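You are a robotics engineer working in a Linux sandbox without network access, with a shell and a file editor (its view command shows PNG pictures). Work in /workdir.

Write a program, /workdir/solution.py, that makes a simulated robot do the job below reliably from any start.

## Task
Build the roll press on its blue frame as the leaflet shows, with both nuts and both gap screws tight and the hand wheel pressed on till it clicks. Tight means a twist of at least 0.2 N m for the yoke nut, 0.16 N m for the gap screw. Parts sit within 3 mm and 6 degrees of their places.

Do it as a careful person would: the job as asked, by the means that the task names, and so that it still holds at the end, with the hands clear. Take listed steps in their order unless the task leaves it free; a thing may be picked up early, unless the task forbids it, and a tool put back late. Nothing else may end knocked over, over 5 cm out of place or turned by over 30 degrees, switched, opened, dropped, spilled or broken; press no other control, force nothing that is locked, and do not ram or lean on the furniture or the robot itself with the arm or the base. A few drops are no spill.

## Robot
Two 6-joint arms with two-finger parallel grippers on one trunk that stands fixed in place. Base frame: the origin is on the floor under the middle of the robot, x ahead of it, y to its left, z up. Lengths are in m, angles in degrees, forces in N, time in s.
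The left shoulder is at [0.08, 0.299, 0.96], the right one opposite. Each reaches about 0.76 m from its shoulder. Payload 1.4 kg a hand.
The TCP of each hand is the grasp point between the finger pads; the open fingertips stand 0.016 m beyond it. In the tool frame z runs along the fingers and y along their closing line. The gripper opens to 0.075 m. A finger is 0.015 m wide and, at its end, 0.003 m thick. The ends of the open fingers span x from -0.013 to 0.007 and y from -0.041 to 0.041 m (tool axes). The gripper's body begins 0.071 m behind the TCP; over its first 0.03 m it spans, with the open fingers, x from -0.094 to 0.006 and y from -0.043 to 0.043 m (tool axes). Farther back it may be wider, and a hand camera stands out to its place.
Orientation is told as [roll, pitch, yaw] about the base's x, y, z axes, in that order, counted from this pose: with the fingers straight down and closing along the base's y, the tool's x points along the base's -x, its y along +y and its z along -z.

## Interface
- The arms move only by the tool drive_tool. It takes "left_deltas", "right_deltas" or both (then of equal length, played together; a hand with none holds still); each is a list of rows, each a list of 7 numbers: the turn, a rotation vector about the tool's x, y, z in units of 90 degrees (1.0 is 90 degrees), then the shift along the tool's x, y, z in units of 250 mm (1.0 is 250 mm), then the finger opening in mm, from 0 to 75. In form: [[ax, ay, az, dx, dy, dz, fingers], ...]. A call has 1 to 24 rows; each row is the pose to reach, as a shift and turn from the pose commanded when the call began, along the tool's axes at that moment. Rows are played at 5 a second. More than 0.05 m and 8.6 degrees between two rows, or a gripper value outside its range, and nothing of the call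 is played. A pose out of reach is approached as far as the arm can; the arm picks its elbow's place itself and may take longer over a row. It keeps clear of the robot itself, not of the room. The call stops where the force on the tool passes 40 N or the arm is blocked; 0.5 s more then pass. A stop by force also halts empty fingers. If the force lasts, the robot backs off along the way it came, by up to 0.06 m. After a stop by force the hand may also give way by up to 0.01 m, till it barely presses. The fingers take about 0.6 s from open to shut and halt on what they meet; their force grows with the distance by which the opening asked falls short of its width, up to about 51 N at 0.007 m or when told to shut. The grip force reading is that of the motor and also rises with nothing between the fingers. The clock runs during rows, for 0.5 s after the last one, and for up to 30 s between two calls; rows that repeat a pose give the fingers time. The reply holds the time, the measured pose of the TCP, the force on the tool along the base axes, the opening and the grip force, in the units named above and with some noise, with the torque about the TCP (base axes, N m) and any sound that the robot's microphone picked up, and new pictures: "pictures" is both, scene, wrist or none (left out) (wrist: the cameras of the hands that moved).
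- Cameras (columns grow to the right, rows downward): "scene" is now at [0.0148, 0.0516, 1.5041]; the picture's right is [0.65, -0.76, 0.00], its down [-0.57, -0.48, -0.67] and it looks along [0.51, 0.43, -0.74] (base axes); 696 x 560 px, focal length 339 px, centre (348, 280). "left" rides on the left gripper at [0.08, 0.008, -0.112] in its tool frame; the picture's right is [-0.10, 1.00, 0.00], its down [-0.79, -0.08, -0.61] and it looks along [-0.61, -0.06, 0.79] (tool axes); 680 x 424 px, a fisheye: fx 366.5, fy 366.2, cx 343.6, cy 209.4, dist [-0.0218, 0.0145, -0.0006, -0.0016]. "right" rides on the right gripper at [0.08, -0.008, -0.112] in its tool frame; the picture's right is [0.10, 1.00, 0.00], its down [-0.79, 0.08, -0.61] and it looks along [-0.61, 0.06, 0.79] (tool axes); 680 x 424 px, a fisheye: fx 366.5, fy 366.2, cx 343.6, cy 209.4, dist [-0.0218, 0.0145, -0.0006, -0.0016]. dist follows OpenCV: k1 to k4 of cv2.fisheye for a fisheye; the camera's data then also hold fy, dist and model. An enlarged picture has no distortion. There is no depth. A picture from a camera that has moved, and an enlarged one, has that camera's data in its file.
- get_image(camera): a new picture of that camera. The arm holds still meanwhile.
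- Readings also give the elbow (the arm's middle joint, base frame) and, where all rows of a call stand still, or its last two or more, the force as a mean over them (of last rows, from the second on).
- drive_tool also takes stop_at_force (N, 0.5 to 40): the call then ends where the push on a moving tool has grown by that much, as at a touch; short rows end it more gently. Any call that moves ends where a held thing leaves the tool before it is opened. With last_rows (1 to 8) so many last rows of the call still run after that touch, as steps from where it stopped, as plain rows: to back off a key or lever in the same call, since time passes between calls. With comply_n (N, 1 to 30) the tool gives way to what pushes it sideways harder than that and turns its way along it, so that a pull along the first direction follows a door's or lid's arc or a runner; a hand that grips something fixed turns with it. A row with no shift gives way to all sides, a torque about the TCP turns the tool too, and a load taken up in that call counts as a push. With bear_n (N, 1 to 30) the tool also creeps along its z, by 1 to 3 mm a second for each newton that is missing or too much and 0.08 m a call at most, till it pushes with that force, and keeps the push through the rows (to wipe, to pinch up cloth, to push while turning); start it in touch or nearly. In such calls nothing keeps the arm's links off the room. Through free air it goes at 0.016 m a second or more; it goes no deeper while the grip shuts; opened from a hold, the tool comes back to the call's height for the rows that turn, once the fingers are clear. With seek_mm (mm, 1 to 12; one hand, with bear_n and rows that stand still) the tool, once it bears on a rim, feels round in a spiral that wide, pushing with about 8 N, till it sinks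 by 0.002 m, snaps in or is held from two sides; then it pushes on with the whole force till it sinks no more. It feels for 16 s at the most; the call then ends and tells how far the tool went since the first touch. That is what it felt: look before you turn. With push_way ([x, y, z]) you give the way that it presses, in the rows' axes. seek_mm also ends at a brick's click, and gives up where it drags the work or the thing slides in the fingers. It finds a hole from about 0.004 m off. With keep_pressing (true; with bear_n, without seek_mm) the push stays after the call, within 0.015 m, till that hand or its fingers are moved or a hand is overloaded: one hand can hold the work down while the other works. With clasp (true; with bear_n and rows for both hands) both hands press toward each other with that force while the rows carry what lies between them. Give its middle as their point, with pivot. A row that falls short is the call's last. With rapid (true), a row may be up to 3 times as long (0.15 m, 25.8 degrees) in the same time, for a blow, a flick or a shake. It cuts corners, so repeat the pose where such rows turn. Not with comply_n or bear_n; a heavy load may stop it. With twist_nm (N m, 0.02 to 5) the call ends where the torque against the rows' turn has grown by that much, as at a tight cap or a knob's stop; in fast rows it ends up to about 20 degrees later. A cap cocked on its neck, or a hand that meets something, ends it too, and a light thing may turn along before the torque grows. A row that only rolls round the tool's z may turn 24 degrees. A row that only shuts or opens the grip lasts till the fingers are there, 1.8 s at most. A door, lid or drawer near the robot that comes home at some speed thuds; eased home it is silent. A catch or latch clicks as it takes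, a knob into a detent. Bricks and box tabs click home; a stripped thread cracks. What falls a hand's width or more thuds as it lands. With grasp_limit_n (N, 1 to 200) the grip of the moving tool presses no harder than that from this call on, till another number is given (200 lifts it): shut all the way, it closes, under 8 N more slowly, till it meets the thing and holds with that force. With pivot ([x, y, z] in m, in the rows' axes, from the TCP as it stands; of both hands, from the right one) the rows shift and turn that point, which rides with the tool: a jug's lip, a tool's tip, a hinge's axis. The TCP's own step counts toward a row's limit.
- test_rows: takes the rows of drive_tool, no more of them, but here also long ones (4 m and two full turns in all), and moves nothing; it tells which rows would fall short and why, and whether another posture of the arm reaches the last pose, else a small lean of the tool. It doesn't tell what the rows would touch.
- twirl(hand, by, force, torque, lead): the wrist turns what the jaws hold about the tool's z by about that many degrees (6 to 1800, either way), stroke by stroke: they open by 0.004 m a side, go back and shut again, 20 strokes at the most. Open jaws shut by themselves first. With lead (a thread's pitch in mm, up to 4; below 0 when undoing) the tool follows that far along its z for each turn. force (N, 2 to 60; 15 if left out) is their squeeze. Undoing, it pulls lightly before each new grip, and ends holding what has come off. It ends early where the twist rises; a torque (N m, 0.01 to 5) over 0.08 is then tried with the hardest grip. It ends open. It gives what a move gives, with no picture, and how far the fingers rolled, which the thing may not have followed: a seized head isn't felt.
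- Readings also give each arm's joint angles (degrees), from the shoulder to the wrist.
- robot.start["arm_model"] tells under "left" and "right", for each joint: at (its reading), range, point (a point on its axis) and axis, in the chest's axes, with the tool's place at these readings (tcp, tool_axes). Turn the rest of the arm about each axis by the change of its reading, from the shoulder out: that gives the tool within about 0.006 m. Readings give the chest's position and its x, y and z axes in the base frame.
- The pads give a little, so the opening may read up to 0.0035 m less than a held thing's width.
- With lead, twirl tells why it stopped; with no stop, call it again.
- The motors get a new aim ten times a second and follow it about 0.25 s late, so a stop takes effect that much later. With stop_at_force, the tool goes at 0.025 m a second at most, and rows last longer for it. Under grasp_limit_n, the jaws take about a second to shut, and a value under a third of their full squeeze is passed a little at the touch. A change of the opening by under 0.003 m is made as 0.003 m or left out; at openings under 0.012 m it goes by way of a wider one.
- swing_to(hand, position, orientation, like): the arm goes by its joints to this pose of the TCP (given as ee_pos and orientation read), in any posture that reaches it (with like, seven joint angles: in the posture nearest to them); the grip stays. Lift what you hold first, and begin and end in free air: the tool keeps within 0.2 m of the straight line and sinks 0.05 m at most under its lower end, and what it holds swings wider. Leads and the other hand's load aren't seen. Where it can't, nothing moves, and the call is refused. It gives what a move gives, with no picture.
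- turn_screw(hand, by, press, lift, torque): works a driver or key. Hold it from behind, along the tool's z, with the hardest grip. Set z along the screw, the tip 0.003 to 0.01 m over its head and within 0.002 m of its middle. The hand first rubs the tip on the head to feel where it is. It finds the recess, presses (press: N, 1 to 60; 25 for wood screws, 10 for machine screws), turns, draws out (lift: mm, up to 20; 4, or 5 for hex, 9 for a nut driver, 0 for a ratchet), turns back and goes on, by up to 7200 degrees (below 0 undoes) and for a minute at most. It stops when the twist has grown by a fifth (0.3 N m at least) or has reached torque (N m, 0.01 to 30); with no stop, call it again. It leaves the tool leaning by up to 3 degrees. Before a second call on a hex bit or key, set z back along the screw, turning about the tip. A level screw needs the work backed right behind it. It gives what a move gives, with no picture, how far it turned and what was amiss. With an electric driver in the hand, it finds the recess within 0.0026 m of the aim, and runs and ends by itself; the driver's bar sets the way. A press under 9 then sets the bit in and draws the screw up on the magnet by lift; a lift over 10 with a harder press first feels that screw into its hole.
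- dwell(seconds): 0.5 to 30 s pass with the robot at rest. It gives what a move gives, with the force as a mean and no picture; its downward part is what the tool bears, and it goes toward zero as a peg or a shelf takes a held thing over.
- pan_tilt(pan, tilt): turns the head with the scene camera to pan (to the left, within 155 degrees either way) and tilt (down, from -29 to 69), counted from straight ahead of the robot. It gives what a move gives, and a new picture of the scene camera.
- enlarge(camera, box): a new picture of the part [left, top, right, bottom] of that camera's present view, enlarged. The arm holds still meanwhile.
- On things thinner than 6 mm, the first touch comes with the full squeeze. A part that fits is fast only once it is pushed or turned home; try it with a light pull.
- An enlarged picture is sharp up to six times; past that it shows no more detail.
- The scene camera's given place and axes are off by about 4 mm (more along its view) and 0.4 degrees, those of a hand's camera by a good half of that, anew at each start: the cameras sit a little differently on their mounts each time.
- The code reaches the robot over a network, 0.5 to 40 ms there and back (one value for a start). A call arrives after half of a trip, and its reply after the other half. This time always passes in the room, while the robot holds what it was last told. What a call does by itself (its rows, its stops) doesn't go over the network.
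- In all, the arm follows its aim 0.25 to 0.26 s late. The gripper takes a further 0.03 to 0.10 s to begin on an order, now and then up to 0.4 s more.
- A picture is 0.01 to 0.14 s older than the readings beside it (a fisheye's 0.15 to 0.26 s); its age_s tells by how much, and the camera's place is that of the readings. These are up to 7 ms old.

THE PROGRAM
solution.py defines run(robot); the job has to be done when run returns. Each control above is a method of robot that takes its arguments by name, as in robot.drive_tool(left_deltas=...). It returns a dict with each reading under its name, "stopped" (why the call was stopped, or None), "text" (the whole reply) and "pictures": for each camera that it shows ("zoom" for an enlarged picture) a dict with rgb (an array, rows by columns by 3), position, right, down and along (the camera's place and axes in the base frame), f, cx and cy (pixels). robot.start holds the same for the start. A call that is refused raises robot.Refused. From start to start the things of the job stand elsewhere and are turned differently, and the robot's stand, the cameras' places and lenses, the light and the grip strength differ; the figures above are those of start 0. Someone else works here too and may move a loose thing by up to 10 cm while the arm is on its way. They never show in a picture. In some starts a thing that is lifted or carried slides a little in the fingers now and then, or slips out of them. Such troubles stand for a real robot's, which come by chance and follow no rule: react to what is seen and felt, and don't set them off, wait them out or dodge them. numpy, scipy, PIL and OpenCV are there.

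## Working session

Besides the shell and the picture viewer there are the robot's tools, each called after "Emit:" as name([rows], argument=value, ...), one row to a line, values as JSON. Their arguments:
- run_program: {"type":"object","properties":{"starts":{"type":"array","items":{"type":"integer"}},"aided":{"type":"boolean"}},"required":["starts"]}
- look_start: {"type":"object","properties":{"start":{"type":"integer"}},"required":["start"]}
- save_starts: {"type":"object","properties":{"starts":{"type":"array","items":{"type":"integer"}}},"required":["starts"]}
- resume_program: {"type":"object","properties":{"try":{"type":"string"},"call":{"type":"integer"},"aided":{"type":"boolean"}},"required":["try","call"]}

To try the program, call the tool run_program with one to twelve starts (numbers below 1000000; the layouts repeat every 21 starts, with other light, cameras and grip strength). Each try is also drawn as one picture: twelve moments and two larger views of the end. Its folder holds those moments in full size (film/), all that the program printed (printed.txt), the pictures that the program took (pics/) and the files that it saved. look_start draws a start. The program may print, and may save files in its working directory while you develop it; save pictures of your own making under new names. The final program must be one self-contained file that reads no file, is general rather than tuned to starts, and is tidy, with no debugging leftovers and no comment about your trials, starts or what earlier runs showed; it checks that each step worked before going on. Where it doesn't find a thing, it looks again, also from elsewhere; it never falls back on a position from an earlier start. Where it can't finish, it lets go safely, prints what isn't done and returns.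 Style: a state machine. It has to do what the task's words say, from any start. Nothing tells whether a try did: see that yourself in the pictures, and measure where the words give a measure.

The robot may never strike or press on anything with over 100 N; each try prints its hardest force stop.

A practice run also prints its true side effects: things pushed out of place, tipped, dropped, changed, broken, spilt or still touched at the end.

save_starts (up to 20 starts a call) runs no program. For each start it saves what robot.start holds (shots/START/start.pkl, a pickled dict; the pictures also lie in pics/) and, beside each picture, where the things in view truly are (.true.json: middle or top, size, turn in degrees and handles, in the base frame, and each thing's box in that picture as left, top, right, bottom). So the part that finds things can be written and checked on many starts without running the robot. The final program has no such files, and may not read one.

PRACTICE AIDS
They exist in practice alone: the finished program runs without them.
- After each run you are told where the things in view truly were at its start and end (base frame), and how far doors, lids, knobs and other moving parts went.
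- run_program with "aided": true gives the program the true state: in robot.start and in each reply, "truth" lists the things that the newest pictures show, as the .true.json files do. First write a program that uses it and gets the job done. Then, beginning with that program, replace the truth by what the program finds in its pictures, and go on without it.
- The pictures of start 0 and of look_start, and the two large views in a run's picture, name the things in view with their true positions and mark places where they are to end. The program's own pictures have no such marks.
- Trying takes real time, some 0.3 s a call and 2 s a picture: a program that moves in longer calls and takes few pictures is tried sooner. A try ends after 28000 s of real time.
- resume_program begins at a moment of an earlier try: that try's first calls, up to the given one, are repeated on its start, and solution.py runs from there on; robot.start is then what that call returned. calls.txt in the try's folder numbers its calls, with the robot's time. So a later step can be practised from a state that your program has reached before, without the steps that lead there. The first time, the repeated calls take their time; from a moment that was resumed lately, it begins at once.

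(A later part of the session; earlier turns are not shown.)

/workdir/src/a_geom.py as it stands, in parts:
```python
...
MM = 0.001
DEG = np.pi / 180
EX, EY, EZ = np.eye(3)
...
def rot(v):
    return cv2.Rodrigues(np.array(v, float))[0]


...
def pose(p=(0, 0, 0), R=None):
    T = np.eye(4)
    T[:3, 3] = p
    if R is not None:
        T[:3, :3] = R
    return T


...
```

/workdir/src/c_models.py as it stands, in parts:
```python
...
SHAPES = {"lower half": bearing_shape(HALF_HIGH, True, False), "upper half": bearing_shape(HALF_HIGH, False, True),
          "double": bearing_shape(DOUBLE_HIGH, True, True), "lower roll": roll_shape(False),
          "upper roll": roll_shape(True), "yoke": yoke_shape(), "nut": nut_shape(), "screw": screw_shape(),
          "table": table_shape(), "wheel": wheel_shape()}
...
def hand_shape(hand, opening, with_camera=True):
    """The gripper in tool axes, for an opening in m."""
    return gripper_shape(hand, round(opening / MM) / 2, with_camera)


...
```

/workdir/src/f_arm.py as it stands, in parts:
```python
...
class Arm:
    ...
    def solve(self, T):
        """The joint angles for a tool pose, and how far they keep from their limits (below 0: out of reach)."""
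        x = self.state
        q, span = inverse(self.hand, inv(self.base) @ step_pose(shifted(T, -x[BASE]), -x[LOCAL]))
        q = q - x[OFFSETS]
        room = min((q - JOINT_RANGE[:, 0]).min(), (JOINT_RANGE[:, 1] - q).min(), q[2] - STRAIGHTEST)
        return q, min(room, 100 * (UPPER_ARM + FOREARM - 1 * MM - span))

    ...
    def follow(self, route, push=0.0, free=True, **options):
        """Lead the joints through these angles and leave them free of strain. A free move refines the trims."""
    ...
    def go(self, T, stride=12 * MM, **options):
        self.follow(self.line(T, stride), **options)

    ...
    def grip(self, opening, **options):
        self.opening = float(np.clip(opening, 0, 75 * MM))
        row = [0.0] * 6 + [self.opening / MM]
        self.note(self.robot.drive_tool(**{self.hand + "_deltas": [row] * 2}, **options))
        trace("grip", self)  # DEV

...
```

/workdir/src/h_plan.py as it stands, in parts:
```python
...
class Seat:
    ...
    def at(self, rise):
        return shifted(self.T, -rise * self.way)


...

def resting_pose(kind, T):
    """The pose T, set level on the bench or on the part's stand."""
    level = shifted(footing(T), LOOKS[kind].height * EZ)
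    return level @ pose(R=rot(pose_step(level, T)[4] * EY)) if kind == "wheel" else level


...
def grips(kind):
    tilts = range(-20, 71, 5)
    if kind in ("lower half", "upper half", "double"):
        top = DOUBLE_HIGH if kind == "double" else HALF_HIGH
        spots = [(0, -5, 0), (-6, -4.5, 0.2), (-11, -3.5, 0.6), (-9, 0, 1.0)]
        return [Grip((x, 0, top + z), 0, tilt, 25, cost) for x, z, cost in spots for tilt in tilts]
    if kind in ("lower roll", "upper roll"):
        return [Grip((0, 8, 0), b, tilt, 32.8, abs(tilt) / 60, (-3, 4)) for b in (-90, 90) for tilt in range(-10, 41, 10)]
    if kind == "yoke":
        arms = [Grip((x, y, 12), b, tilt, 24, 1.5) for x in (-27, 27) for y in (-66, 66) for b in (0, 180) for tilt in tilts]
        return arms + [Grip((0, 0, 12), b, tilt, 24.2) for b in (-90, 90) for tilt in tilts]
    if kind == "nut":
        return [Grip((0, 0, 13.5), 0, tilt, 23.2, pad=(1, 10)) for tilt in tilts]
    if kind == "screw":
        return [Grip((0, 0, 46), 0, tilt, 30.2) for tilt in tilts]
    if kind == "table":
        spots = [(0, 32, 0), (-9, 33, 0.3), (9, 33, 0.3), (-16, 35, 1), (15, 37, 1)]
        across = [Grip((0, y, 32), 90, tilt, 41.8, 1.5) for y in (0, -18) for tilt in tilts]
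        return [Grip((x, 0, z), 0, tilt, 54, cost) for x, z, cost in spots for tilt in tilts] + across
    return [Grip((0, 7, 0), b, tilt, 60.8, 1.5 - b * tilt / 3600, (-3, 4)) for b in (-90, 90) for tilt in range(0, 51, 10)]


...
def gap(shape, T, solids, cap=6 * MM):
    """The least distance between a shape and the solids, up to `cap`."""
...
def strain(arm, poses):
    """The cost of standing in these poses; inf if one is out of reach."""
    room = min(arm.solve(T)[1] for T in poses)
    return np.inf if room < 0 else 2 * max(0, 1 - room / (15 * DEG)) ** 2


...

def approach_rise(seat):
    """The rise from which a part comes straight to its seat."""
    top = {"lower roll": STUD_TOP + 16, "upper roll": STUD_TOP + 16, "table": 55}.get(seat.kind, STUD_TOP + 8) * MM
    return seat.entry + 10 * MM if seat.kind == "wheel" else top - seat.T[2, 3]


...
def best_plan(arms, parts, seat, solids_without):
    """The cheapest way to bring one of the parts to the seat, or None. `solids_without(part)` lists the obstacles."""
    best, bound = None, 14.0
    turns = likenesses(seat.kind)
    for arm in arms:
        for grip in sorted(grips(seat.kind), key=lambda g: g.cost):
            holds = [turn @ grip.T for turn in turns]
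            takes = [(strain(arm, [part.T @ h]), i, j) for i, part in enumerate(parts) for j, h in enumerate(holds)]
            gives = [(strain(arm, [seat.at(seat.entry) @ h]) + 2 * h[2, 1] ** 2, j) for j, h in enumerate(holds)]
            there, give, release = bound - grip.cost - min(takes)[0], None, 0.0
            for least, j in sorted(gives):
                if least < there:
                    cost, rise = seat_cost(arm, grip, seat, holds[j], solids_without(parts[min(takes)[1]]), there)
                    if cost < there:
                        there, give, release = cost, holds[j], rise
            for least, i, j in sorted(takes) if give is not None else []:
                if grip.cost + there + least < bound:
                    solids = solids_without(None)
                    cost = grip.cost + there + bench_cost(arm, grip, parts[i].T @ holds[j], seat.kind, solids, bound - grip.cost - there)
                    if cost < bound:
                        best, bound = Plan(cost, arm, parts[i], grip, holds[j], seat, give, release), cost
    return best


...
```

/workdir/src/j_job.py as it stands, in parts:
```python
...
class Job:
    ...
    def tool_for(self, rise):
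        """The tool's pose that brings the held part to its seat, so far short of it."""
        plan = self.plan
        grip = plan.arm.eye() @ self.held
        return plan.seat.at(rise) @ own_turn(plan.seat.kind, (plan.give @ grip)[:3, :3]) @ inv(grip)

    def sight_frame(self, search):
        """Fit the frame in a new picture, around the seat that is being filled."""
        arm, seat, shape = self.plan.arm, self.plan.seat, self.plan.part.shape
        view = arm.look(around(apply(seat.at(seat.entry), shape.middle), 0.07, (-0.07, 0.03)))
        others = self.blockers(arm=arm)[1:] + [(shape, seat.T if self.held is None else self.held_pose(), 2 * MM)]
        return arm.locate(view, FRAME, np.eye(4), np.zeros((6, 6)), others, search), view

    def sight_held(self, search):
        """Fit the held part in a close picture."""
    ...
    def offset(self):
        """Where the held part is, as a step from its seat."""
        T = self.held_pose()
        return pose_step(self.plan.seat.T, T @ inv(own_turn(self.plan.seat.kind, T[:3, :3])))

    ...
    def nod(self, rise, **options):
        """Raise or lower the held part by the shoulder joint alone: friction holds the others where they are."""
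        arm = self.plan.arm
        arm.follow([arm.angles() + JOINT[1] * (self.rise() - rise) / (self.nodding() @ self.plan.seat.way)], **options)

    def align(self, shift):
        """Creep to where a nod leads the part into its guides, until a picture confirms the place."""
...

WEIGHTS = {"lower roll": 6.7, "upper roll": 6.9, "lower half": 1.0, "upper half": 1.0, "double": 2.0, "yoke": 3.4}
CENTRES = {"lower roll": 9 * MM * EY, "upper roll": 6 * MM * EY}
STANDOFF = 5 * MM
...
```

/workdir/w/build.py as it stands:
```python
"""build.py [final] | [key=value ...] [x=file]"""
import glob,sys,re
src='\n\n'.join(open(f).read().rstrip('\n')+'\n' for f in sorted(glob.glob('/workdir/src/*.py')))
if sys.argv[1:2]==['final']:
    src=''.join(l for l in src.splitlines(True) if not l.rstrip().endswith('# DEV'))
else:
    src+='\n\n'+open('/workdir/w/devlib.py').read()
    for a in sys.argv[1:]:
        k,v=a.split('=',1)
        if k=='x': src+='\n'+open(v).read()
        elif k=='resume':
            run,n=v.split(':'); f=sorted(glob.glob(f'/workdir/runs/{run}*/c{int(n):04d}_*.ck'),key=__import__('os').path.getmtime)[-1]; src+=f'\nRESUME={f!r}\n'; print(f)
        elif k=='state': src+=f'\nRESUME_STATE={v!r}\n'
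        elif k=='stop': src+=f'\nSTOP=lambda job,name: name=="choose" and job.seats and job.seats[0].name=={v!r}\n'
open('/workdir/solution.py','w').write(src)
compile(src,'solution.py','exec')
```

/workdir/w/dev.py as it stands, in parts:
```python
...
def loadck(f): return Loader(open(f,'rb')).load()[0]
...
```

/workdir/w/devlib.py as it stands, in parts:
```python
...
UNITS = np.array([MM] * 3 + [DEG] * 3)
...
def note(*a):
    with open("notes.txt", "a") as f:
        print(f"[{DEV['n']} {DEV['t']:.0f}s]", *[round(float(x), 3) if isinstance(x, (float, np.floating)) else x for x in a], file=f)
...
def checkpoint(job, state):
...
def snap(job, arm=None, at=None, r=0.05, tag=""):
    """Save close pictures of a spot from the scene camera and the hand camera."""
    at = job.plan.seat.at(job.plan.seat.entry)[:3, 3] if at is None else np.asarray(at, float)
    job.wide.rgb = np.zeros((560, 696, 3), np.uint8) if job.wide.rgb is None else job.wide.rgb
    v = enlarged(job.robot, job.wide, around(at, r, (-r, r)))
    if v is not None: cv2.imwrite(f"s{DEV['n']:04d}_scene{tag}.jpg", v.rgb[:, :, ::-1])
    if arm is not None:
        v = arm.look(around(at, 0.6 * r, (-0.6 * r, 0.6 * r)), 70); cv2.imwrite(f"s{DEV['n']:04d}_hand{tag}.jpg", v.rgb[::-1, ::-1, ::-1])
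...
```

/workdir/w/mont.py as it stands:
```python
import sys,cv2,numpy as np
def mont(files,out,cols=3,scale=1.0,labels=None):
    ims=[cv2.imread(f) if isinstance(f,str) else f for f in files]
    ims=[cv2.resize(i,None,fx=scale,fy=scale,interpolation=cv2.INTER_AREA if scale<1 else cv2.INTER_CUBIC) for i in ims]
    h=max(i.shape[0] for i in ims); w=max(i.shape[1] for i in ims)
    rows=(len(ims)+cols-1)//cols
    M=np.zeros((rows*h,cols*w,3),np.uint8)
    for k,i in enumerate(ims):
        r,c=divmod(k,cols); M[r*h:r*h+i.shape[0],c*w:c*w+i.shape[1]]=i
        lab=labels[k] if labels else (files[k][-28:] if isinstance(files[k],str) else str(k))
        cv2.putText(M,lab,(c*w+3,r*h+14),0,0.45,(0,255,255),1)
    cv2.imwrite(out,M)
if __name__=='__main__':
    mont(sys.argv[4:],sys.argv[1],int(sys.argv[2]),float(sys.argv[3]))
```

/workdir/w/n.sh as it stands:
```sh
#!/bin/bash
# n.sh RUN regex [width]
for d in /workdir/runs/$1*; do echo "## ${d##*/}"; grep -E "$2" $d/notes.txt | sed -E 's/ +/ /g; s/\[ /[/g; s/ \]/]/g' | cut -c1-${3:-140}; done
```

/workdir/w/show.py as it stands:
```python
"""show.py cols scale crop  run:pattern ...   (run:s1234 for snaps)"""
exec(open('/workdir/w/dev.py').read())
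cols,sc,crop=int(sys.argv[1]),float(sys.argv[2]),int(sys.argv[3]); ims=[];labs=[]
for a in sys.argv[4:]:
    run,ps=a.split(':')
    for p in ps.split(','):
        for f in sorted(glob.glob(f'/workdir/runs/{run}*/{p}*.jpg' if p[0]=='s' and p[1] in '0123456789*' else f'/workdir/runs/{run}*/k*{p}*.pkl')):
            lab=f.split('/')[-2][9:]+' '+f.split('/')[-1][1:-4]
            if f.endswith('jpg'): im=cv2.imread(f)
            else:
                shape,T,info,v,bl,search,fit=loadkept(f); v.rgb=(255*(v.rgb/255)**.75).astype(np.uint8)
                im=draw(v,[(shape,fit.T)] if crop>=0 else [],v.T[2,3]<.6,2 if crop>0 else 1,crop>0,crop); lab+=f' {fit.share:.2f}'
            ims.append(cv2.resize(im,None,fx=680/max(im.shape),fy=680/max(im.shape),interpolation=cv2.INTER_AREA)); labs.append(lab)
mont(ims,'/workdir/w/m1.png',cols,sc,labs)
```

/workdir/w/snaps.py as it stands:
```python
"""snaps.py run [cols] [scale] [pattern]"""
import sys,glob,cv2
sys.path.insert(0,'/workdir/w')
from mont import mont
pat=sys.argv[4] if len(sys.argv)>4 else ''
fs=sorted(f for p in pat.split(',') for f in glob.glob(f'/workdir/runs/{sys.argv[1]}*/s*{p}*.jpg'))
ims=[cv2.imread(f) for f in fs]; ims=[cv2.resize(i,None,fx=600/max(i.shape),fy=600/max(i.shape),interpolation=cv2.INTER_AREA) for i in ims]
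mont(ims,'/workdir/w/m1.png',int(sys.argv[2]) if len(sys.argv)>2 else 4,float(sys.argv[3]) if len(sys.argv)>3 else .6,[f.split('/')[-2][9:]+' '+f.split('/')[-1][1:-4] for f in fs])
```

```bash
cd /workdir; w/n.sh 024 . 150
```

```text
## 024_start12
[325 0s] == pick yoke
[330 509s] locate 0.9 [0.53 4.29 -0.56 0.27 -0.13 0.19] chi 2.2
[330 509s] part yoke 0.9 [0.51 2.68 0.04 0.15 -0.09 0.1]
[333 513s] locate 0.87 [-0.19 -1.76 -0.36 0.22 -0.12 0.07] chi 1.3
[333 513s] part yoke 0.87 [-0.17 -1.19 -0.03 0.14 -0.09 0.11]
[336 517s] settled 3 0.57 [0.26 -0.46 -0.35 0.64 -0.39 0.19]
[337 518s] width 23.8 24.0
[338 520s] == carry yoke
[339 525s] weight [0.8 0.2 -4.7]
[340 525s] locate 0.7 [-2.52 -3.08 0.53 -0.15 0.17 -0.17] chi 4.1
[341 525s] held 0.69 [0.1 1. -0.93 0.8 -0.1 -0.15]
[344 529s] settled 3 10.05 [6.39 -13.38 1.9 -2.57 -2.4 -0.22]
[344 529s] == insert yoke
[347 532s] locate 0.67 [-1.48 -1.74 -0.11 0.06 0.04 -0.21] chi 2.5
[353 540s] settled 6 23.1 [1.58 -16.13 7.5 -2.54 -1.45 -1.42]
[355 541s] locate 0.66 [0.56 1.42 -0.17 0.05 0.03 0.09] chi 5.7
[361 548s] settled 6 22.22 [2.36 -15.45 8.22 -2.54 -1.31 -1.46]
[363 549s] locate 0.67 [0.53 0.86 -0.02 0.02 0.02 0.06] chi 5.8
[369 556s] settled 6 21.71 [2.53 -15.01 7.24 -2.77 -1.13 -1.28]
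[370 558s] dive [-1.86 15.83 17.51 3.19 1.44 1.43] 4.149 [-2.81 1.89 -2.9]
[370 558s] == lower yoke
[371 560s] lowered [-2.35 12.9 18.45 2.22 -0.69 1.47] 0.0 [-5.11 3.99 1.3]
[371 560s] == release yoke
[374 562s] locate 0.65 [0.19 -0.63 1.22 -0.15 0.04 0.11] chi 2.7
[374 562s] check yoke 0.25 [-0.15 0.53 -3.98 -1.34 0.19 0.32]
[375 562s] == choose left nut
```

```bash
cd /workdir; cat > w/t29.py <<'E'
exec(open('/workdir/w/dev.py').read())
L=pickle.load(open('runs/024_start12/log.pkl','rb'))
for e in L:
    if e['tag']=='follow' and 338<=e['n']<=352:
        q=e['angles']; r=e['route']
        print(e['n'],len(r)-1,'to',r[-1]/DEG,'short',(r[-1]-q)/DEG,e['wrench'],e['trims'].mean(0)/DEG)
E
OMP_NUM_THREADS=1 python3 w/t29.py | sed -E 's/ +/ /g'; python3 w/show.py 2 1 0 024:0340,0363
```

```text
338 3 to [-6. 71.49 37.73 42.3 86.89 -1.31] short [ 0. -0.79 -1.67 -0.19 -0.14 -0.03] [-3.3 -0.11 -5. 0.35 0.13 -0.01] [ 0.02 -0.15 0.19 -0.13 -0.01 0.07]
339 16 to [ 25.89 50.86 52.88 50.18 102.42 25.58] short [ 0.2 -0.31 -1.18 -1.59 -1.54 0.32] [ 0.8 0.2 -4.7 0.42 0.18 0.02] [ 0.02 -0.22 0.13 -0.15 -0.01 0.07]
342 1 to [ 25.51 52.01 54.06 48.63 100.69 25.68] short [ 0. 0.62 -0.15 -2.68 -2.58 0.43] [-0.5 1.3 0.9 0.29 0.15 -0.03] [ 0.08 -0.26 0.07 -0.21 -0.07 0.11]
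343 1 to [ 25.51 51.93 54.21 48.49 100.64 25.69] short [ 0.08 0.5 0.03 -2.81 -2.38 0.42] [-2.71 2.39 0.3 0.28 0.14 0.02] [ 0.08 -0.13 0.07 -0.34 -0.2 0.24]
344 1 to [ 25.43 51.96 54.18 48.48 100.42 25.61] short [ 0.13 0.52 0.01 -2.83 -2.13 0.35] [-3.41 2.69 2.1 0.28 0.13 -0.02] [ 0.08 0.02 0.07 -0.49 -0.32 0.37]
345 2 to [ 25.83 50.45 53.65 49.73 101.51 26.12] short [ 0.48 -0.89 -0.42 -1.78 -1.14 0.36] [-2.61 2.99 -5.4 0.38 0.18 0.04] [ 0.08 0.17 0.07 -0.64 -0.45 0.48]
346 1 to [ 25.35 49.91 54.07 51.51 102.66 25.76] short [ 0.08 -1.38 -0.01 -0.1 -0.2 0.03] [ 1. -0.2 -5.6 0.33 0.18 -0.03] [ 0.14 0.11 0.01 -0.66 -0.51 0.53]
348 1 to [ 25.91 51.29 52.54 50.25 101.5 26.08] short [ 0.79 -0.06 -1.56 -1.27 -1.22 0.32] [-1.81 4.09 -6.1 0.33 0.15 0.01] [ 0.14 -0.02 0.01 -0.66 -0.51 0.53]
349 1 to [ 25.91 50.94 53.32 49.6 101.52 26.11] short [ 0.79 -0.4 -0.77 -1.9 -1.3 0.18] [ 0.19 3.7 -4. 0.36 0.2 0.03] [ 0.29 -0.02 -0.14 -0.66 -0.64 0.61]
350 1 to [ 25.91 50.95 53.31 49.6 101.52 26.1 ] short [ 0.79 -0.33 0.34 -2.37 -1.64 0.05] [ 1.99 3.91 -3.9 0.21 0.13 0.18] [ 0.44 -0.14 -0.29 -0.66 -0.72 0.62]
351 1 to [ 25.89 51.06 52.97 49.93 101.52 26.05] short [ 0.73 -0.22 -0.01 -2.04 -1.71 -0.01] [ 1.19 2.5 -3.3 0.22 0.12 0.11] [ 0.59 -0.23 -0.2 -0.66 -0.72 0.62]
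352 1 to [ 25.89 51.06 52.98 49.93 101.52 26.06] short [ 0.71 -0.27 0.08 -2.1 -1.73 0.03] [-1.31 2.7 -4.9 0.29 0.14 0.04] [ 0.61 -0.29 -0.2 -0.66 -0.72 0.62]
```

View /workdir/w/m1.png

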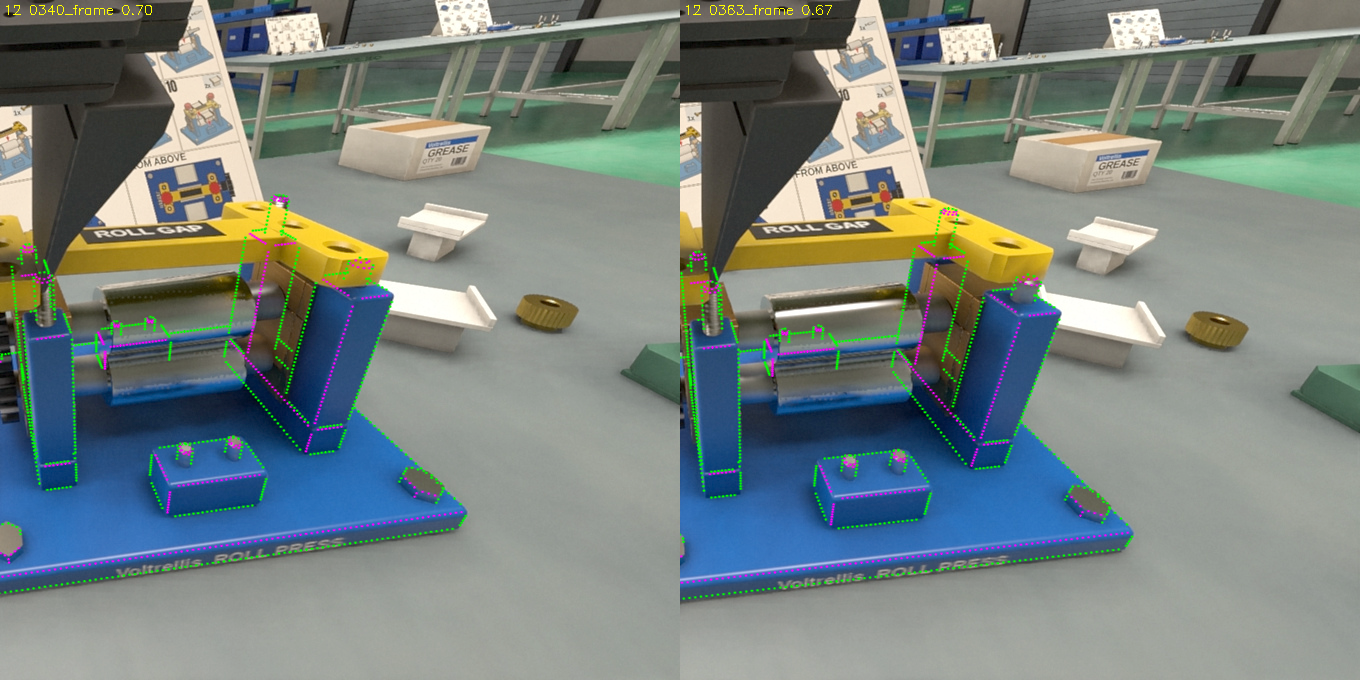

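```bash
cd /workdir; sed -i 's/"yoke": 3.4}/"yoke": 5.3}/' src/j_job.py; sed -i 's/"upper roll": STUD_TOP + 16, "table": 55}/"upper roll": STUD_TOP + 16, "yoke": STUD_TOP + 20, "table": 55}/; s/b, tilt, 24, 1.5) for x in/b, tilt, 24, 3) for x in/' src/h_plan.py; python3 w/build.py "stop=left nut" resume=022_start12:325
```

```text
/workdir/runs/022_start12/c0325_pick.ck
```

Emit:
resume_program(try="022_start12", call=325)

```text
start 12: the program ran to its end; ended at 548 s after 36 calls; force stops 0; side effects: none; picture: runs/025_start12/film.png
truly, at the start (base frame, m): 
truly, at the end (base frame, m): lower roll middle [0.59, 0.015, 0.789], turned 180.0 degrees; long-ended upper roll middle [0.59, 0.005, 0.824], turned 0.0 degrees; press yoke middle [0.59, 0.01, 0.852], turned -90.0 degrees; half bearing middle [0.59, -0.056, 0.781], turned -90.0 degrees; double bearing middle [0.59, -0.056, 0.807], turned -90.0 degrees; half bearing middle [0.59, 0.076, 0.833], turned -90.0 degrees; feed table middle [0.638, -0.191, 0.758], turned -127.0 degrees; half bearing middle [0.59, 0.076, 0.781], turned -90.0 degrees; double bearing middle [0.59, 0.076, 0.807], turned -90.0 degrees; half bearing middle [0.59, -0.056, 0.833], turned -90.0 degrees; feed table middle [0.743, -0.317, 0.758], turned -66.0 degrees; yoke nut middle [0.634, -0.281, 0.749], turned -104.0 degrees; gap screw middle [0.565, -0.292, 0.77], turned -96.0 degrees; yoke nut middle [0.506, -0.369, 0.749], turned -86.0 degrees; gap screw middle [0.559, -0.352, 0.77], turned -96.0 degrees; hand wheel middle [0.458, -0.196, 0.776], turned 15.0 degrees
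```

```bash
cd /workdir; w/n.sh 025 . 150 | tail -n +8
```

```text
[338 519s] width 23.8 24.0
[339 522s] == carry yoke
[340 526s] weight [-0.4 0.4 -5.1]
[341 526s] locate 0.65 [-0.46 3.76 -1.06 0.15 0.19 0.27] chi 5.3
[342 526s] held 0.77 [0.1 1. -1.45 1.14 -0.12 0.04]
[345 530s] settled 3 0.76 [0.47 -0.14 1.62 -0.8 -0.75 -0.55]
[345 530s] == insert yoke
[348 532s] locate 0.65 [-2.51 -0.56 -1.35 0.1 0.17 -0.14] chi 12.5
[354 540s] settled 6 0.68 [-0.43 0.07 -0.49 0.02 -0.23 0.03]
[355 540s] locate 0.67 [0.77 -0.48 0.67 -0.05 0.02 0.06] chi 7.0
[355 540s] settled 0 0.62 [0.21 -0.23 0.07 -0.03 -0.25 0.07]
[356 541s] dive [-0.64 0.54 19.93 0.35 0.84 -0.09] 1.671 [1.9 0.11 -4.7]
[357 543s] dive [-0.45 0.15 14.81 0.38 1.09 -0.1] 6.735 [2.4 -1.49 -4.6]
[357 543s] == lower yoke
[358 544s] lowered [-0.11 0.01 1.05 -0.16 -0.12 0.03] 0.0 [1.1 -0.9 -4.6]
[358 544s] == release yoke
[361 548s] locate 0.66 [0.89 -0.38 1.17 -0.05 -0.07 0.12] chi 2.3
[361 548s] check yoke 0.88 [-0.19 -0.6 0.36 0.01 -0.38 0.15]
[361 548s] == choose left nut
```

```bash
cd /workdir; cat > w/t30.py <<'E'
exec(open('/workdir/w/dev.py').read())
job=loadck('runs/025_start12/c0361_choose.ck')
seats={s.name:s for s in job.seats}
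solids=job.bench.solids()
for name in ('left nut','right nut','left screw','right screw'):
    seat=seats[name]
    for arm in job.arms:
        out=[]
        for g in grips(seat.kind):
            tilt=round(np.degrees(np.arccos(-g.T[2,2]))*np.sign(g.T[0,2]))
            if tilt<10 or tilt%10: continue
            hand=hand_shape(arm.hand,g.loose+2*MM)
            ok=[b for b in range(-180,180,5) if all(arm.solve(seat.at(r)@pose(R=rot(b*DEG*EZ))@g.T)[1]>4*DEG for r in (0,seat.entry+5*MM)) and gap(hand,seat.T@pose(R=rot(b*DEG*EZ))@g.T,solids)>2*MM]
            out.append(f'{tilt}:{ok[0]}..{ok[-1]}({5*len(ok)})' if ok else '')
        print(name,arm.hand,*out)
    solids=solids+[(SHAPES[seat.kind],seat.T)]
E
OMP_NUM_THREADS=1 python3 w/t30.py
```

```text
left nut left   30:-70..20(95) 40:-85..35(125) 50:-90..40(135) 60:-90..45(140) 70:-95..45(145)
left nut right     50:0..70(75) 60:-10..75(90) 70:-20..75(100)
right nut left     50:-55..-10(50) 60:-55..10(70) 70:-55..15(75)
right nut right    40:0..45(50) 50:-20..65(90) 60:-30..75(110) 70:-35..80(120)
left screw left   30:-25..-20(10) 40:-55..25(85) 50:-60..35(100) 60:-65..40(110) 70:-85..45(135)
left screw right     50:20..50(35) 60:-5..65(75) 70:-15..65(85)
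right screw left     50:-50..0(55) 60:-45..10(60) 70:-65..20(90)
right screw right    40:-10..55(70) 50:-25..50(80) 60:-35..45(85) 70:-40..85(130)
```

```bash
cd /workdir; python3 - <<'E'
p='src/h_plan.py'; s=open(p).read()
s=s.replace('''def approach_rise(seat):''','''def sweep(arm, seat, grip, solids):
    """The widest range of bearings over which a grip can turn a threaded part, on all its way down."""
    hand = hand_shape(arm.hand, grip.loose)
    best, run = [0.0], []
    for bearing in np.arange(-180, 180, 5) * DEG:
        poses = [seat.at(rise) @ pose(R=rot(bearing * EZ)) @ grip.T for rise in (0, approach_rise(seat))]
        free = min(arm.solve(T)[1] for T in poses) > 8 * DEG and min(gap(hand, T, solids) for T in poses) > 3 * MM
        run = run + [bearing] if free else []
        best = max(best, run, key=len)
    return best[0], min(best[-1], best[0] + 110 * DEG)


def approach_rise(seat):''')
s=s.replace('''            gives = [(strain(arm, [seat.at(seat.entry) @ h]) + 2 * h[2, 1] ** 2, j) for j, h in enumerate(holds)]
            there, give, release = bound - grip.cost - min(takes)[0], None, 0.0
            for least, j in sorted(gives):
''','''            gives = [(strain(arm, [seat.at(seat.entry) @ h]) + 2 * h[2, 1] ** 2, j) for j, h in enumerate(holds)]
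            there, give, release = bound - grip.cost - min(takes)[0], None, 0.0
            if seat.kind in THREADED and min(gives)[0] < there:
                low, high = sweep(arm, seat, grip, solids_without(None))
                gives, there, give = [], 600 * DEG / (high - low + DEG) - 5, pose(R=rot(high * EZ)) @ grip.T
            for least, j in sorted(gives):
''')
s=s.replace('''def resting_pose(kind, T):''','''THREADED = ("nut", "screw")


def resting_pose(kind, T):''')
open(p,'w').write(s)
E
cat > w/x30.py <<'E'
STOP=lambda job,name: name=='insert'
E
python3 w/build.py x=w/x30.py resume=025:361
```

```text
/workdir/runs/025_start12/c0361_choose.ck
```

Emit:
resume_program(try="025_start12", call=361)

```text
start 12: the program ran to its end; ended at 578 s after 16 calls; force stops 0; side effects: cal nut1 is still touched; picture: runs/026_start12/film.png
truly, at the start (base frame, m): 
truly, at the end (base frame, m): lower roll middle [0.59, 0.015, 0.789], turned 180.0 degrees; long-ended upper roll middle [0.59, 0.005, 0.824], turned 0.0 degrees; press yoke middle [0.59, 0.01, 0.852], turned -90.0 degrees; half bearing middle [0.59, 0.076, 0.833], turned -90.0 degrees; feed table middle [0.638, -0.191, 0.758], turned -127.0 degrees; half bearing middle [0.59, 0.076, 0.781], turned -90.0 degrees; double bearing middle [0.59, 0.076, 0.807], turned -90.0 degrees; feed table middle [0.743, -0.317, 0.758], turned -66.0 degrees; yoke nut middle [0.567, 0.082, 0.877], turned -11.0 degrees; gap screw middle [0.559, -0.352, 0.77], turned -96.0 degrees; hand wheel middle [0.458, -0.196, 0.776], turned 15.0 degrees; roll holder middle [0.489, 0.287, 0.756], turned -77.0 degrees; wheel holder middle [0.463, -0.203, 0.75], turned -74.0 degrees; leaflet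 middle [0.904, -0.009, 0.873], turned -78.0 degrees
```

```bash
cd /workdir; w/n.sh 026 . 150; head -3 runs/025_start12/calls.txt; tail -2 runs/025_start12/calls.txt
```

```text
## 026_start12
[361 0s] == choose left nut
[361 0s] plan left nut right 5.4 [-0.01 0. 0.02] [0.21 0.79 -0.57] 0.0
[361 0s] == pick left nut
[366 562s] locate 0.55 [-5.47 -3.64 -0.34 -0.06 0.07 -0.09] chi 3.4
[366 562s] part nut 0.55 [-3.85 -2.62 0.01 -0.01 0.05 -0.]
[369 565s] locate 0.54 [-3. -0.1 -1.83 -0.16 -0.04 -0.01] chi 5.8
[369 565s] part nut 0.54 [-2.52 0.08 -0.16 -0.08 -0.02 -0.]
[370 567s] settled 1 0.81 [-0.49 0.37 0.94 0.11 -0.53 0.27]
[371 568s] width 22.2 23.2
[372 570s] == carry left nut
[373 575s] weight [-0.6 -0. -0.6]
[374 575s] locate 0.72 [1.32 -0.55 0.22 -0. -0.02 -0.06] chi 0.4
[375 575s] held 0.57 [0.18 -0.65 -0.2 0.09 -0.55 -0.01]
[377 578s] settled 2 0.85 [-0.71 -0.61 -0.04 0.57 0.83 0.52]
[377 578s] == insert left nut
1 2.1 s swing_to
2 3.3 s swing_to
3 4.4 s pan_tilt
360 547.8 s drive_tool
361 547.8 s enlarge
```

```bash
cd /workdir; cat > w/x31.py <<'E'
def EXPERIMENT(job):
    plan=job.plan; arm,seat=plan.arm,plan.seat
    def st(tag): note(tag,job.offset()/UNITS,'F',arm.force,'Tq',arm.torque,'w',arm.width/MM)
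    arm.go(job.tool_for(seat.entry+STANDOFF+2*MM)); job.align(np.zeros(3)); st('aligned')
    for push in (0,2.5,5):
        job.nod(seat.entry-3*MM,push=np.r_[push*seat.way,0,0,0],free=False); st(f'nod{push}')
    job.sight_frame(3*MM); job.sight_held(2*MM); st('seen'); snap(job,arm,r=0.03)
    low,high=sweep(arm,seat,plan.grip,job.bench.solids()); note('sweep',low/DEG,high/DEG,plan.grip.T[:3,2])
    rise=job.rise(); b=high
    for k in range(3):
        route=[arm.solve(seat.at(rise)@pose(R=rot(a*EZ))@plan.grip.T)[0] for a in np.linspace(b,b-(high-low)/3,6)[1:]]
        b-=(high-low)/3
        arm.follow(route,push=np.r_[4*seat.way,0,0,0],free=False); st(f'turn {b/DEG:.0f}')
    job.sight_frame(3*MM); job.sight_held(2*MM); st('seen'); snap(job,arm,r=0.03)
    arm.weight=0; arm.grip(plan.grip.loose); snap(job,arm,r=0.03)
    checkpoint(job,job.insert)
E
python3 w/build.py x=w/x31.py resume=026:377
```

```text
/workdir/runs/026_start12/c0377_insert.ck
```

Emit:
resume_program(try="026_start12", call=377)

```text
start 12: the program ran to its end; ended at 601 s after 22 calls; force stops 0; side effects: none; picture: runs/027_start12/film.png
truly, at the start (base frame, m): 
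truly, at the end (base frame, m): lower roll middle [0.59, 0.015, 0.789], turned 180.0 degrees; long-ended upper roll middle [0.59, 0.005, 0.824], turned 0.0 degrees; press yoke middle [0.59, 0.01, 0.852], turned -90.0 degrees; half bearing middle [0.59, -0.056, 0.781], turned -90.0 degrees; double bearing middle [0.59, -0.056, 0.807], turned -90.0 degrees; half bearing middle [0.59, 0.076, 0.833], turned -90.0 degrees; feed table middle [0.638, -0.191, 0.758], turned -127.0 degrees; half bearing middle [0.59, 0.076, 0.781], turned -90.0 degrees; double bearing middle [0.59, 0.076, 0.807], turned -90.0 degrees; half bearing middle [0.59, -0.056, 0.833], turned -90.0 degrees; feed table middle [0.743, -0.317, 0.758], turned -66.0 degrees; yoke nut middle [0.634, -0.281, 0.749], turned -104.0 degrees; gap screw middle [0.565, -0.292, 0.77], turned -96.0 degrees; yoke nut middle [0.564, 0.076, 0.874], turned -89.0 degrees; gap screw middle [0.559, -0.352, 0.77], turned -96.0 degrees; hand wheel middle [0.458, -0.196, 0.776], turned 15.0 degrees
```

```bash
cd /workdir; w/n.sh 027 . 170; python3 w/snaps.py 027 3 .7
```

```text
## 027_start12
[379 579s] locate 0.71 [0.23 -0.03 0.16 0. -0.02 -0.01] chi 0.1
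[384 585s] settled 5 0.7 [0.15 0.43 0.31 0.24 0.63 0.05]
[385 585s] locate 0.68 [0.04 -0.06 -0.07 -0. -0.01 -0.] chi 0.0
[385 585s] settled 0 0.72 [0.21 0.42 0.26 0.23 0.63 0.05]
[385 585s] aligned [0.44 -0.06 14.64 -0.23 -0.63 0.] F [-1. -0.7 -0.7] Tq [-0.04 -0.02 -0.01] w 22.2
[386 587s] nod0 [0.63 0.17 11.68 -0.31 -0.42 -0.] F [-3.2 -1.31 -0.5] Tq [-0. 0.02 -0.04] w 22.2
[387 588s] nod2.5 [0.66 0.58 12.17 -0.26 -0.34 0.] F [-4.09 -2.61 -1.6] Tq [0. -0. -0.02] w 22.2
[388 590s] nod5 [0.31 0.56 11.57 -0.22 -0.32 0.] F [-1.9 -1.51 0.1] Tq [-0.02 0.02 0.01] w 22.2
[389 590s] locate 0.67 [-0.04 0.01 0. -0. -0.01 0.] chi 0.0
[390 590s] held 0.57 [-0.01 -0.01 -0.01 -0.03 -0.01 0.]
[390 590s] seen [0.36 0.53 11.56 -0.23 -0.35 0.] F [-1.9 -1.51 0.1] Tq [-0.02 0.02 0.01] w 22.2
[391 590s] sweep -5.0 75.0 [0.82 0. -0.57]
[392 592s] turn 48 [-3.76 -4.09 9.53 0.01 0.48 0.] F [-3.69 -3.01 2.7] Tq [-0.03 -0.2 0.02] w 21.8
[393 595s] turn 22 [-5.43 -2.72 9.77 -0.09 0.75 0.] F [-3. -1.11 2.3] Tq [0.07 0.09 0.02] w 21.8
[394 598s] turn -5 [-5.01 -1.85 9.54 -0.32 0.28 -0.] F [-4.09 -2.61 1.5] Tq [0.27 0.06 0.] w 21.8
[395 598s] locate 0.79 [-1.37 -1.87 -0.16 0.01 0.04 -0.11] chi 2.2
[396 598s] held 0.58 [0.19 0.25 -0.49 0.39 0.15 0.]
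[396 598s] seen [-3.74 0.2 9.14 0.07 0.35 -0.] F [-4.09 -2.61 1.5] Tq [0.27 0.06 0.] w 21.8
[399 601s] == insert left nut
```

View /workdir/w/m1.png

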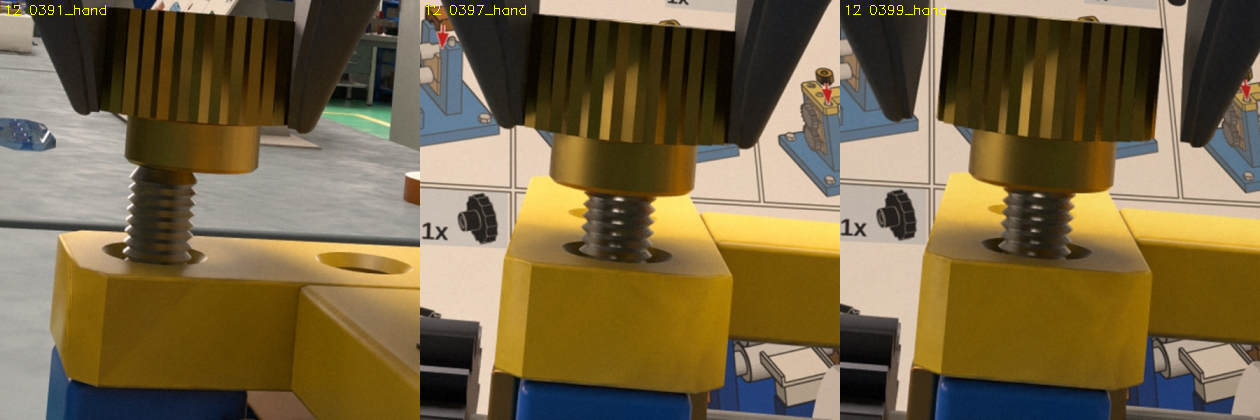

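```bash
cd /workdir; python3 w/show.py 2 1 0 027:0389,0390,0395,0396
```

```text
(no output)
```

View /workdir/w/m1.png

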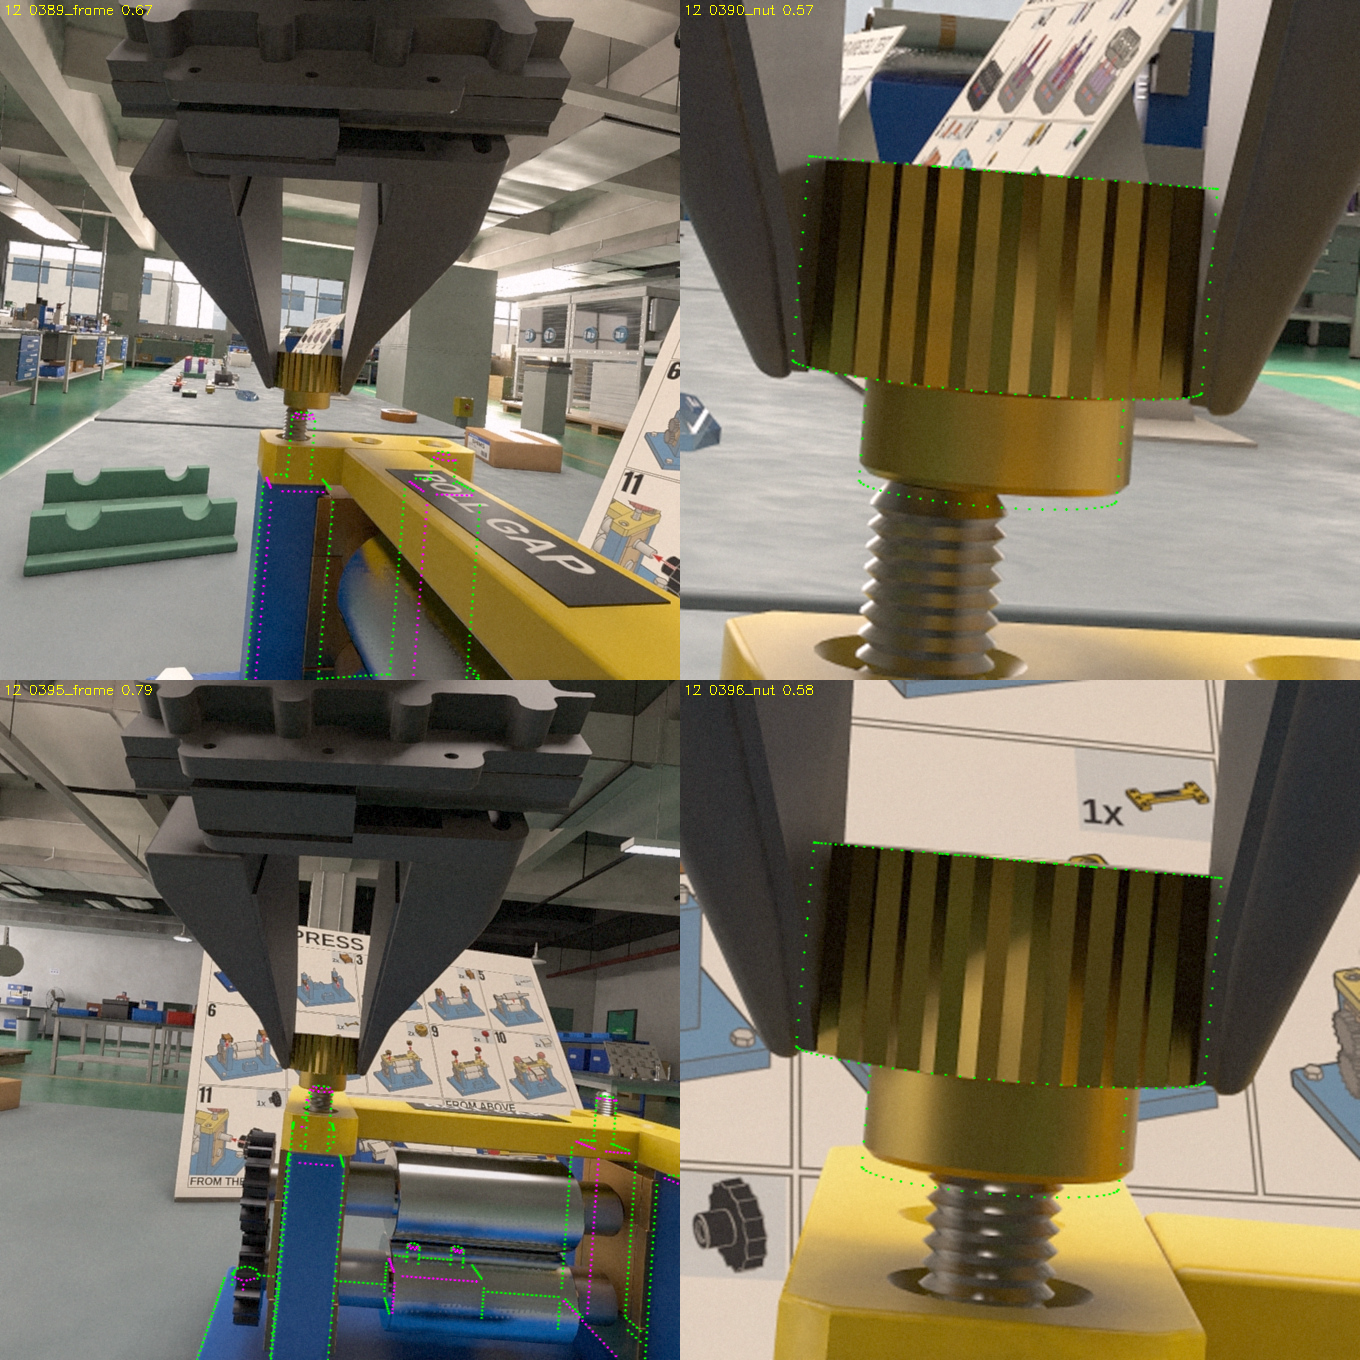

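```bash
cd /workdir; cat w/ba.py; cat w/t26.py
```

```text
exec(open('/workdir/w/dev.py').read())
def bundle(build,d,obs,sig=1.5,fix={},reaches=(10,7,5,4,3,3),crease=.5):
    """obs: lists [view,T,blockers,tag]; free pose per observation; build(d,tag)->Shape"""
    d0=dict(d); d=dict(d); keys=list(d); n=len(keys)
    for r in reaches:
        tags={o[3] for o in obs}; S={t:build(d,t) for t in tags}; Sp={t:[build({**d,k:d[k]+1e-3},t) for k in keys] for t in tags}
        H=np.diag([fix.get(k,sig)**-2. for k in keys]); g=H@np.array([d0[k]-d[k] for k in keys]); res=[]; back=[]
        for o in obs:
            v,T,bl,t=o[:4]; P,uv,nr,col,con,idx=seen_edges(S[t],T,v,bl); off,w=nearest_edges(v,uv,nr,col,con,r); w=np.where(con,w,w*4*crease)
            Jp=pixel_slopes(v,T,P,nr); Jd=np.zeros((len(P),n)); eye=apply(inv(T),v.T[:3,3])
            for i,s2 in enumerate(Sp[t]):
                if len(s2.P)!=len(S[t].P): continue
                P2,_,_,_,_,i2=s2.outline(eye); M=np.full((len(s2.P),3),np.nan); M[i2]=P2
                Jd[:,i]=np.nan_to_num(((v.project(apply(T,M[idx]))-uv)*nr).sum(1)*1e3)
            Jd[np.abs(Jd)>60]=0
            w=w/(1+(off/max(1,r/3))**2)**2/4; A=Jp.T@(Jp*w[:,None])+spread(10,3); B=Jp.T@(Jd*w[:,None]); Ai=np.linalg.inv(A); b=Jp.T@(w*off)
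            H+=Jd.T@(Jd*w[:,None])-B.T@Ai@B; g+=Jd.T@(w*off)-B.T@Ai@b; back.append((Ai,B,b)); res.append(np.median(np.abs(off[w>.02])) if (w>.02).any() else 9)
        x=np.linalg.solve(H,g)
        for k,dx in zip(keys,x): d[k]+=dx
        for o,(Ai,B,b) in zip(obs,back): o[1]=step_pose(o[1],Ai@(b-B@x))
    sd=np.sqrt(np.diag(np.linalg.inv(H))); print(' '.join(f'{k}={d[k]:.2f}({s:.2f})' for k,s in zip(keys,sd)),'res',np.round(res,2))
    return d
def thumb(v,S,T,flip=True,size=560):
    im=draw(v,[(S,T)],flip,2,1,40); return cv2.resize(im,None,fx=size/max(im.shape),fy=size/max(im.shape),interpolation=cv2.INTER_AREA)
exec(open('/workdir/w/ba.py').read())
def bearing(d,tag):
    s=Shape(1.2); a,w,g=d['a'],d['w'],d['g']; high=d['h']; groove_up,groove_down=True,False
    s.box((-g, g), (-w, w), (g * groove_down, high - g * groove_up), "bronze", edges=False)
    for x in mirrored(g, a): s.box(x, (-w, w), (0, high), "bronze", edges=False)
    for z, up, grooved, arc in ((high, 1, groove_up, (100, 260)), (0, -1, groove_down, (-80, 80))):
        for i in (-1, 1):
            s.edge((i * a, -9, z), (i * a, 9, z), up * EZ, i * EX, d['r'], "bronze", FREE)
            for x in mirrored(8, 14.5) if grooved else [(-14.5, 14.5)]:
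                s.edge((x[0], i * w, z), (x[1], i * w, z), up * EZ, i * EY, d['r2'], "bronze", FREE)
            if grooved:
                s.edge((i * g, -12, z), (i * g, 12, z), up * EZ, -i * EX, 0, "bronze", FREE)
                s.ring(np.array([0, i * w, z]), EY, d['g2'], (0, i), (-1, 0), "bronze", arc, FREE)
    for x in mirrored(a, d['l']):
        for y in mirrored(d['f'], d['wf']): s.box(x, y, (d['z0'], high+d['z1']), "bronze",d['rf'])
    return s.done()
obs=[]
for r in sorted(glob.glob('runs/021*')):
    for f in sorted(glob.glob(r+'/k*lowerhalf*'))[:4]:
        shape,T,info,v,bl,search,fit=loadkept(f); obs.append([v,fit.T,bl,'a'])
d=dict(a=15,w=12.5,g=7.4,g2=7.8,h=17.8,r=.2,r2=.2,l=19.6,f=9.7,wf=12.5,z0=0,z1=0,rf=.5)
d=bundle(bearing,d,obs,sig=.5,fix=dict(l=.001),reaches=(10,7,5,4,3,3,3))
S=bearing(d,'a'); mont([thumb(o[0],S,o[1],size=620) for o in (obs[8],obs[9],obs[14])],'w/m1.png',3,1,['']*3)
def frame(d,tag):
    s = Shape(2.5)
    s.box((-d['bx'], d['bx']), (-d['by'], d['by']), (0, d['bz']), "blue", d['br'])
    for y in mirrored(66-d['pw'], 66+d['pw']):
        s.box((-d['x1'], d['x1']), y, (d['bz'], d['sill']), "blue", d['sr'])
        for x in mirrored(d['x0'], d['x1']): s.box(x, y, (d['sill'], d['top']), "blue", d['pr'])
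    for x in mirrored(d['k0'], d['k1']): s.box(x, (-d['kw'], d['kw']), (d['bz'], d['kz']), "blue", d['kr'])
    for i in (-1, 1):
        for j in (-1, 1):
            top, chamfer, r = (d['pin'], d['pinc'], d['pinr']) if i == j else (d['stud'], d['studc'], d['studr'])
            s.rod((i * d['sx'], j * d['sy'], d['top']), EZ, top - d['top'], r, "steel", (0, chamfer))
            s.rod((i * d['gx'], j * d['gy'], d['kz']), EZ, d['peg'] - d['kz'], d['gr'], "steel", (0, d['gc']))
            s.prism(polygon(6, d['hr'], (i * d['hx'], j * d['hy'])), d['bz'], d['hz'], "steel")
    return s.done()
obs=[]
for r in sorted(glob.glob('runs/021*')):
    fs=sorted(glob.glob(r+'/k*frame*'))
    for f in fs[:10]+fs[20:21]:
        shape,T,info,v,bl,search,fit=loadkept(f); obs.append([v,fit.T,bl,'a'])
d=dict(bx=69.4,by=104.7,bz=12.3,br=1.5,pw=8.9,x0=15.7,x1=35.8,sill=31,sr=1.8,top=105,pr=1.8,k0=35.9,k1=56.1,kw=22,kz=35.2,kr=2.5,pin=115.5,pinc=1.5,pinr=3.88,stud=127,studc=1,studr=3.88,sx=25.7,sy=66,gx=46,gy=11,peg=45,gr=2.95,gc=1,hr=7,hx=58,hy=93,hz=18.5)
d=bundle(frame,d,obs,sig=.7,reaches=(6,4,3,3,2.5))
```

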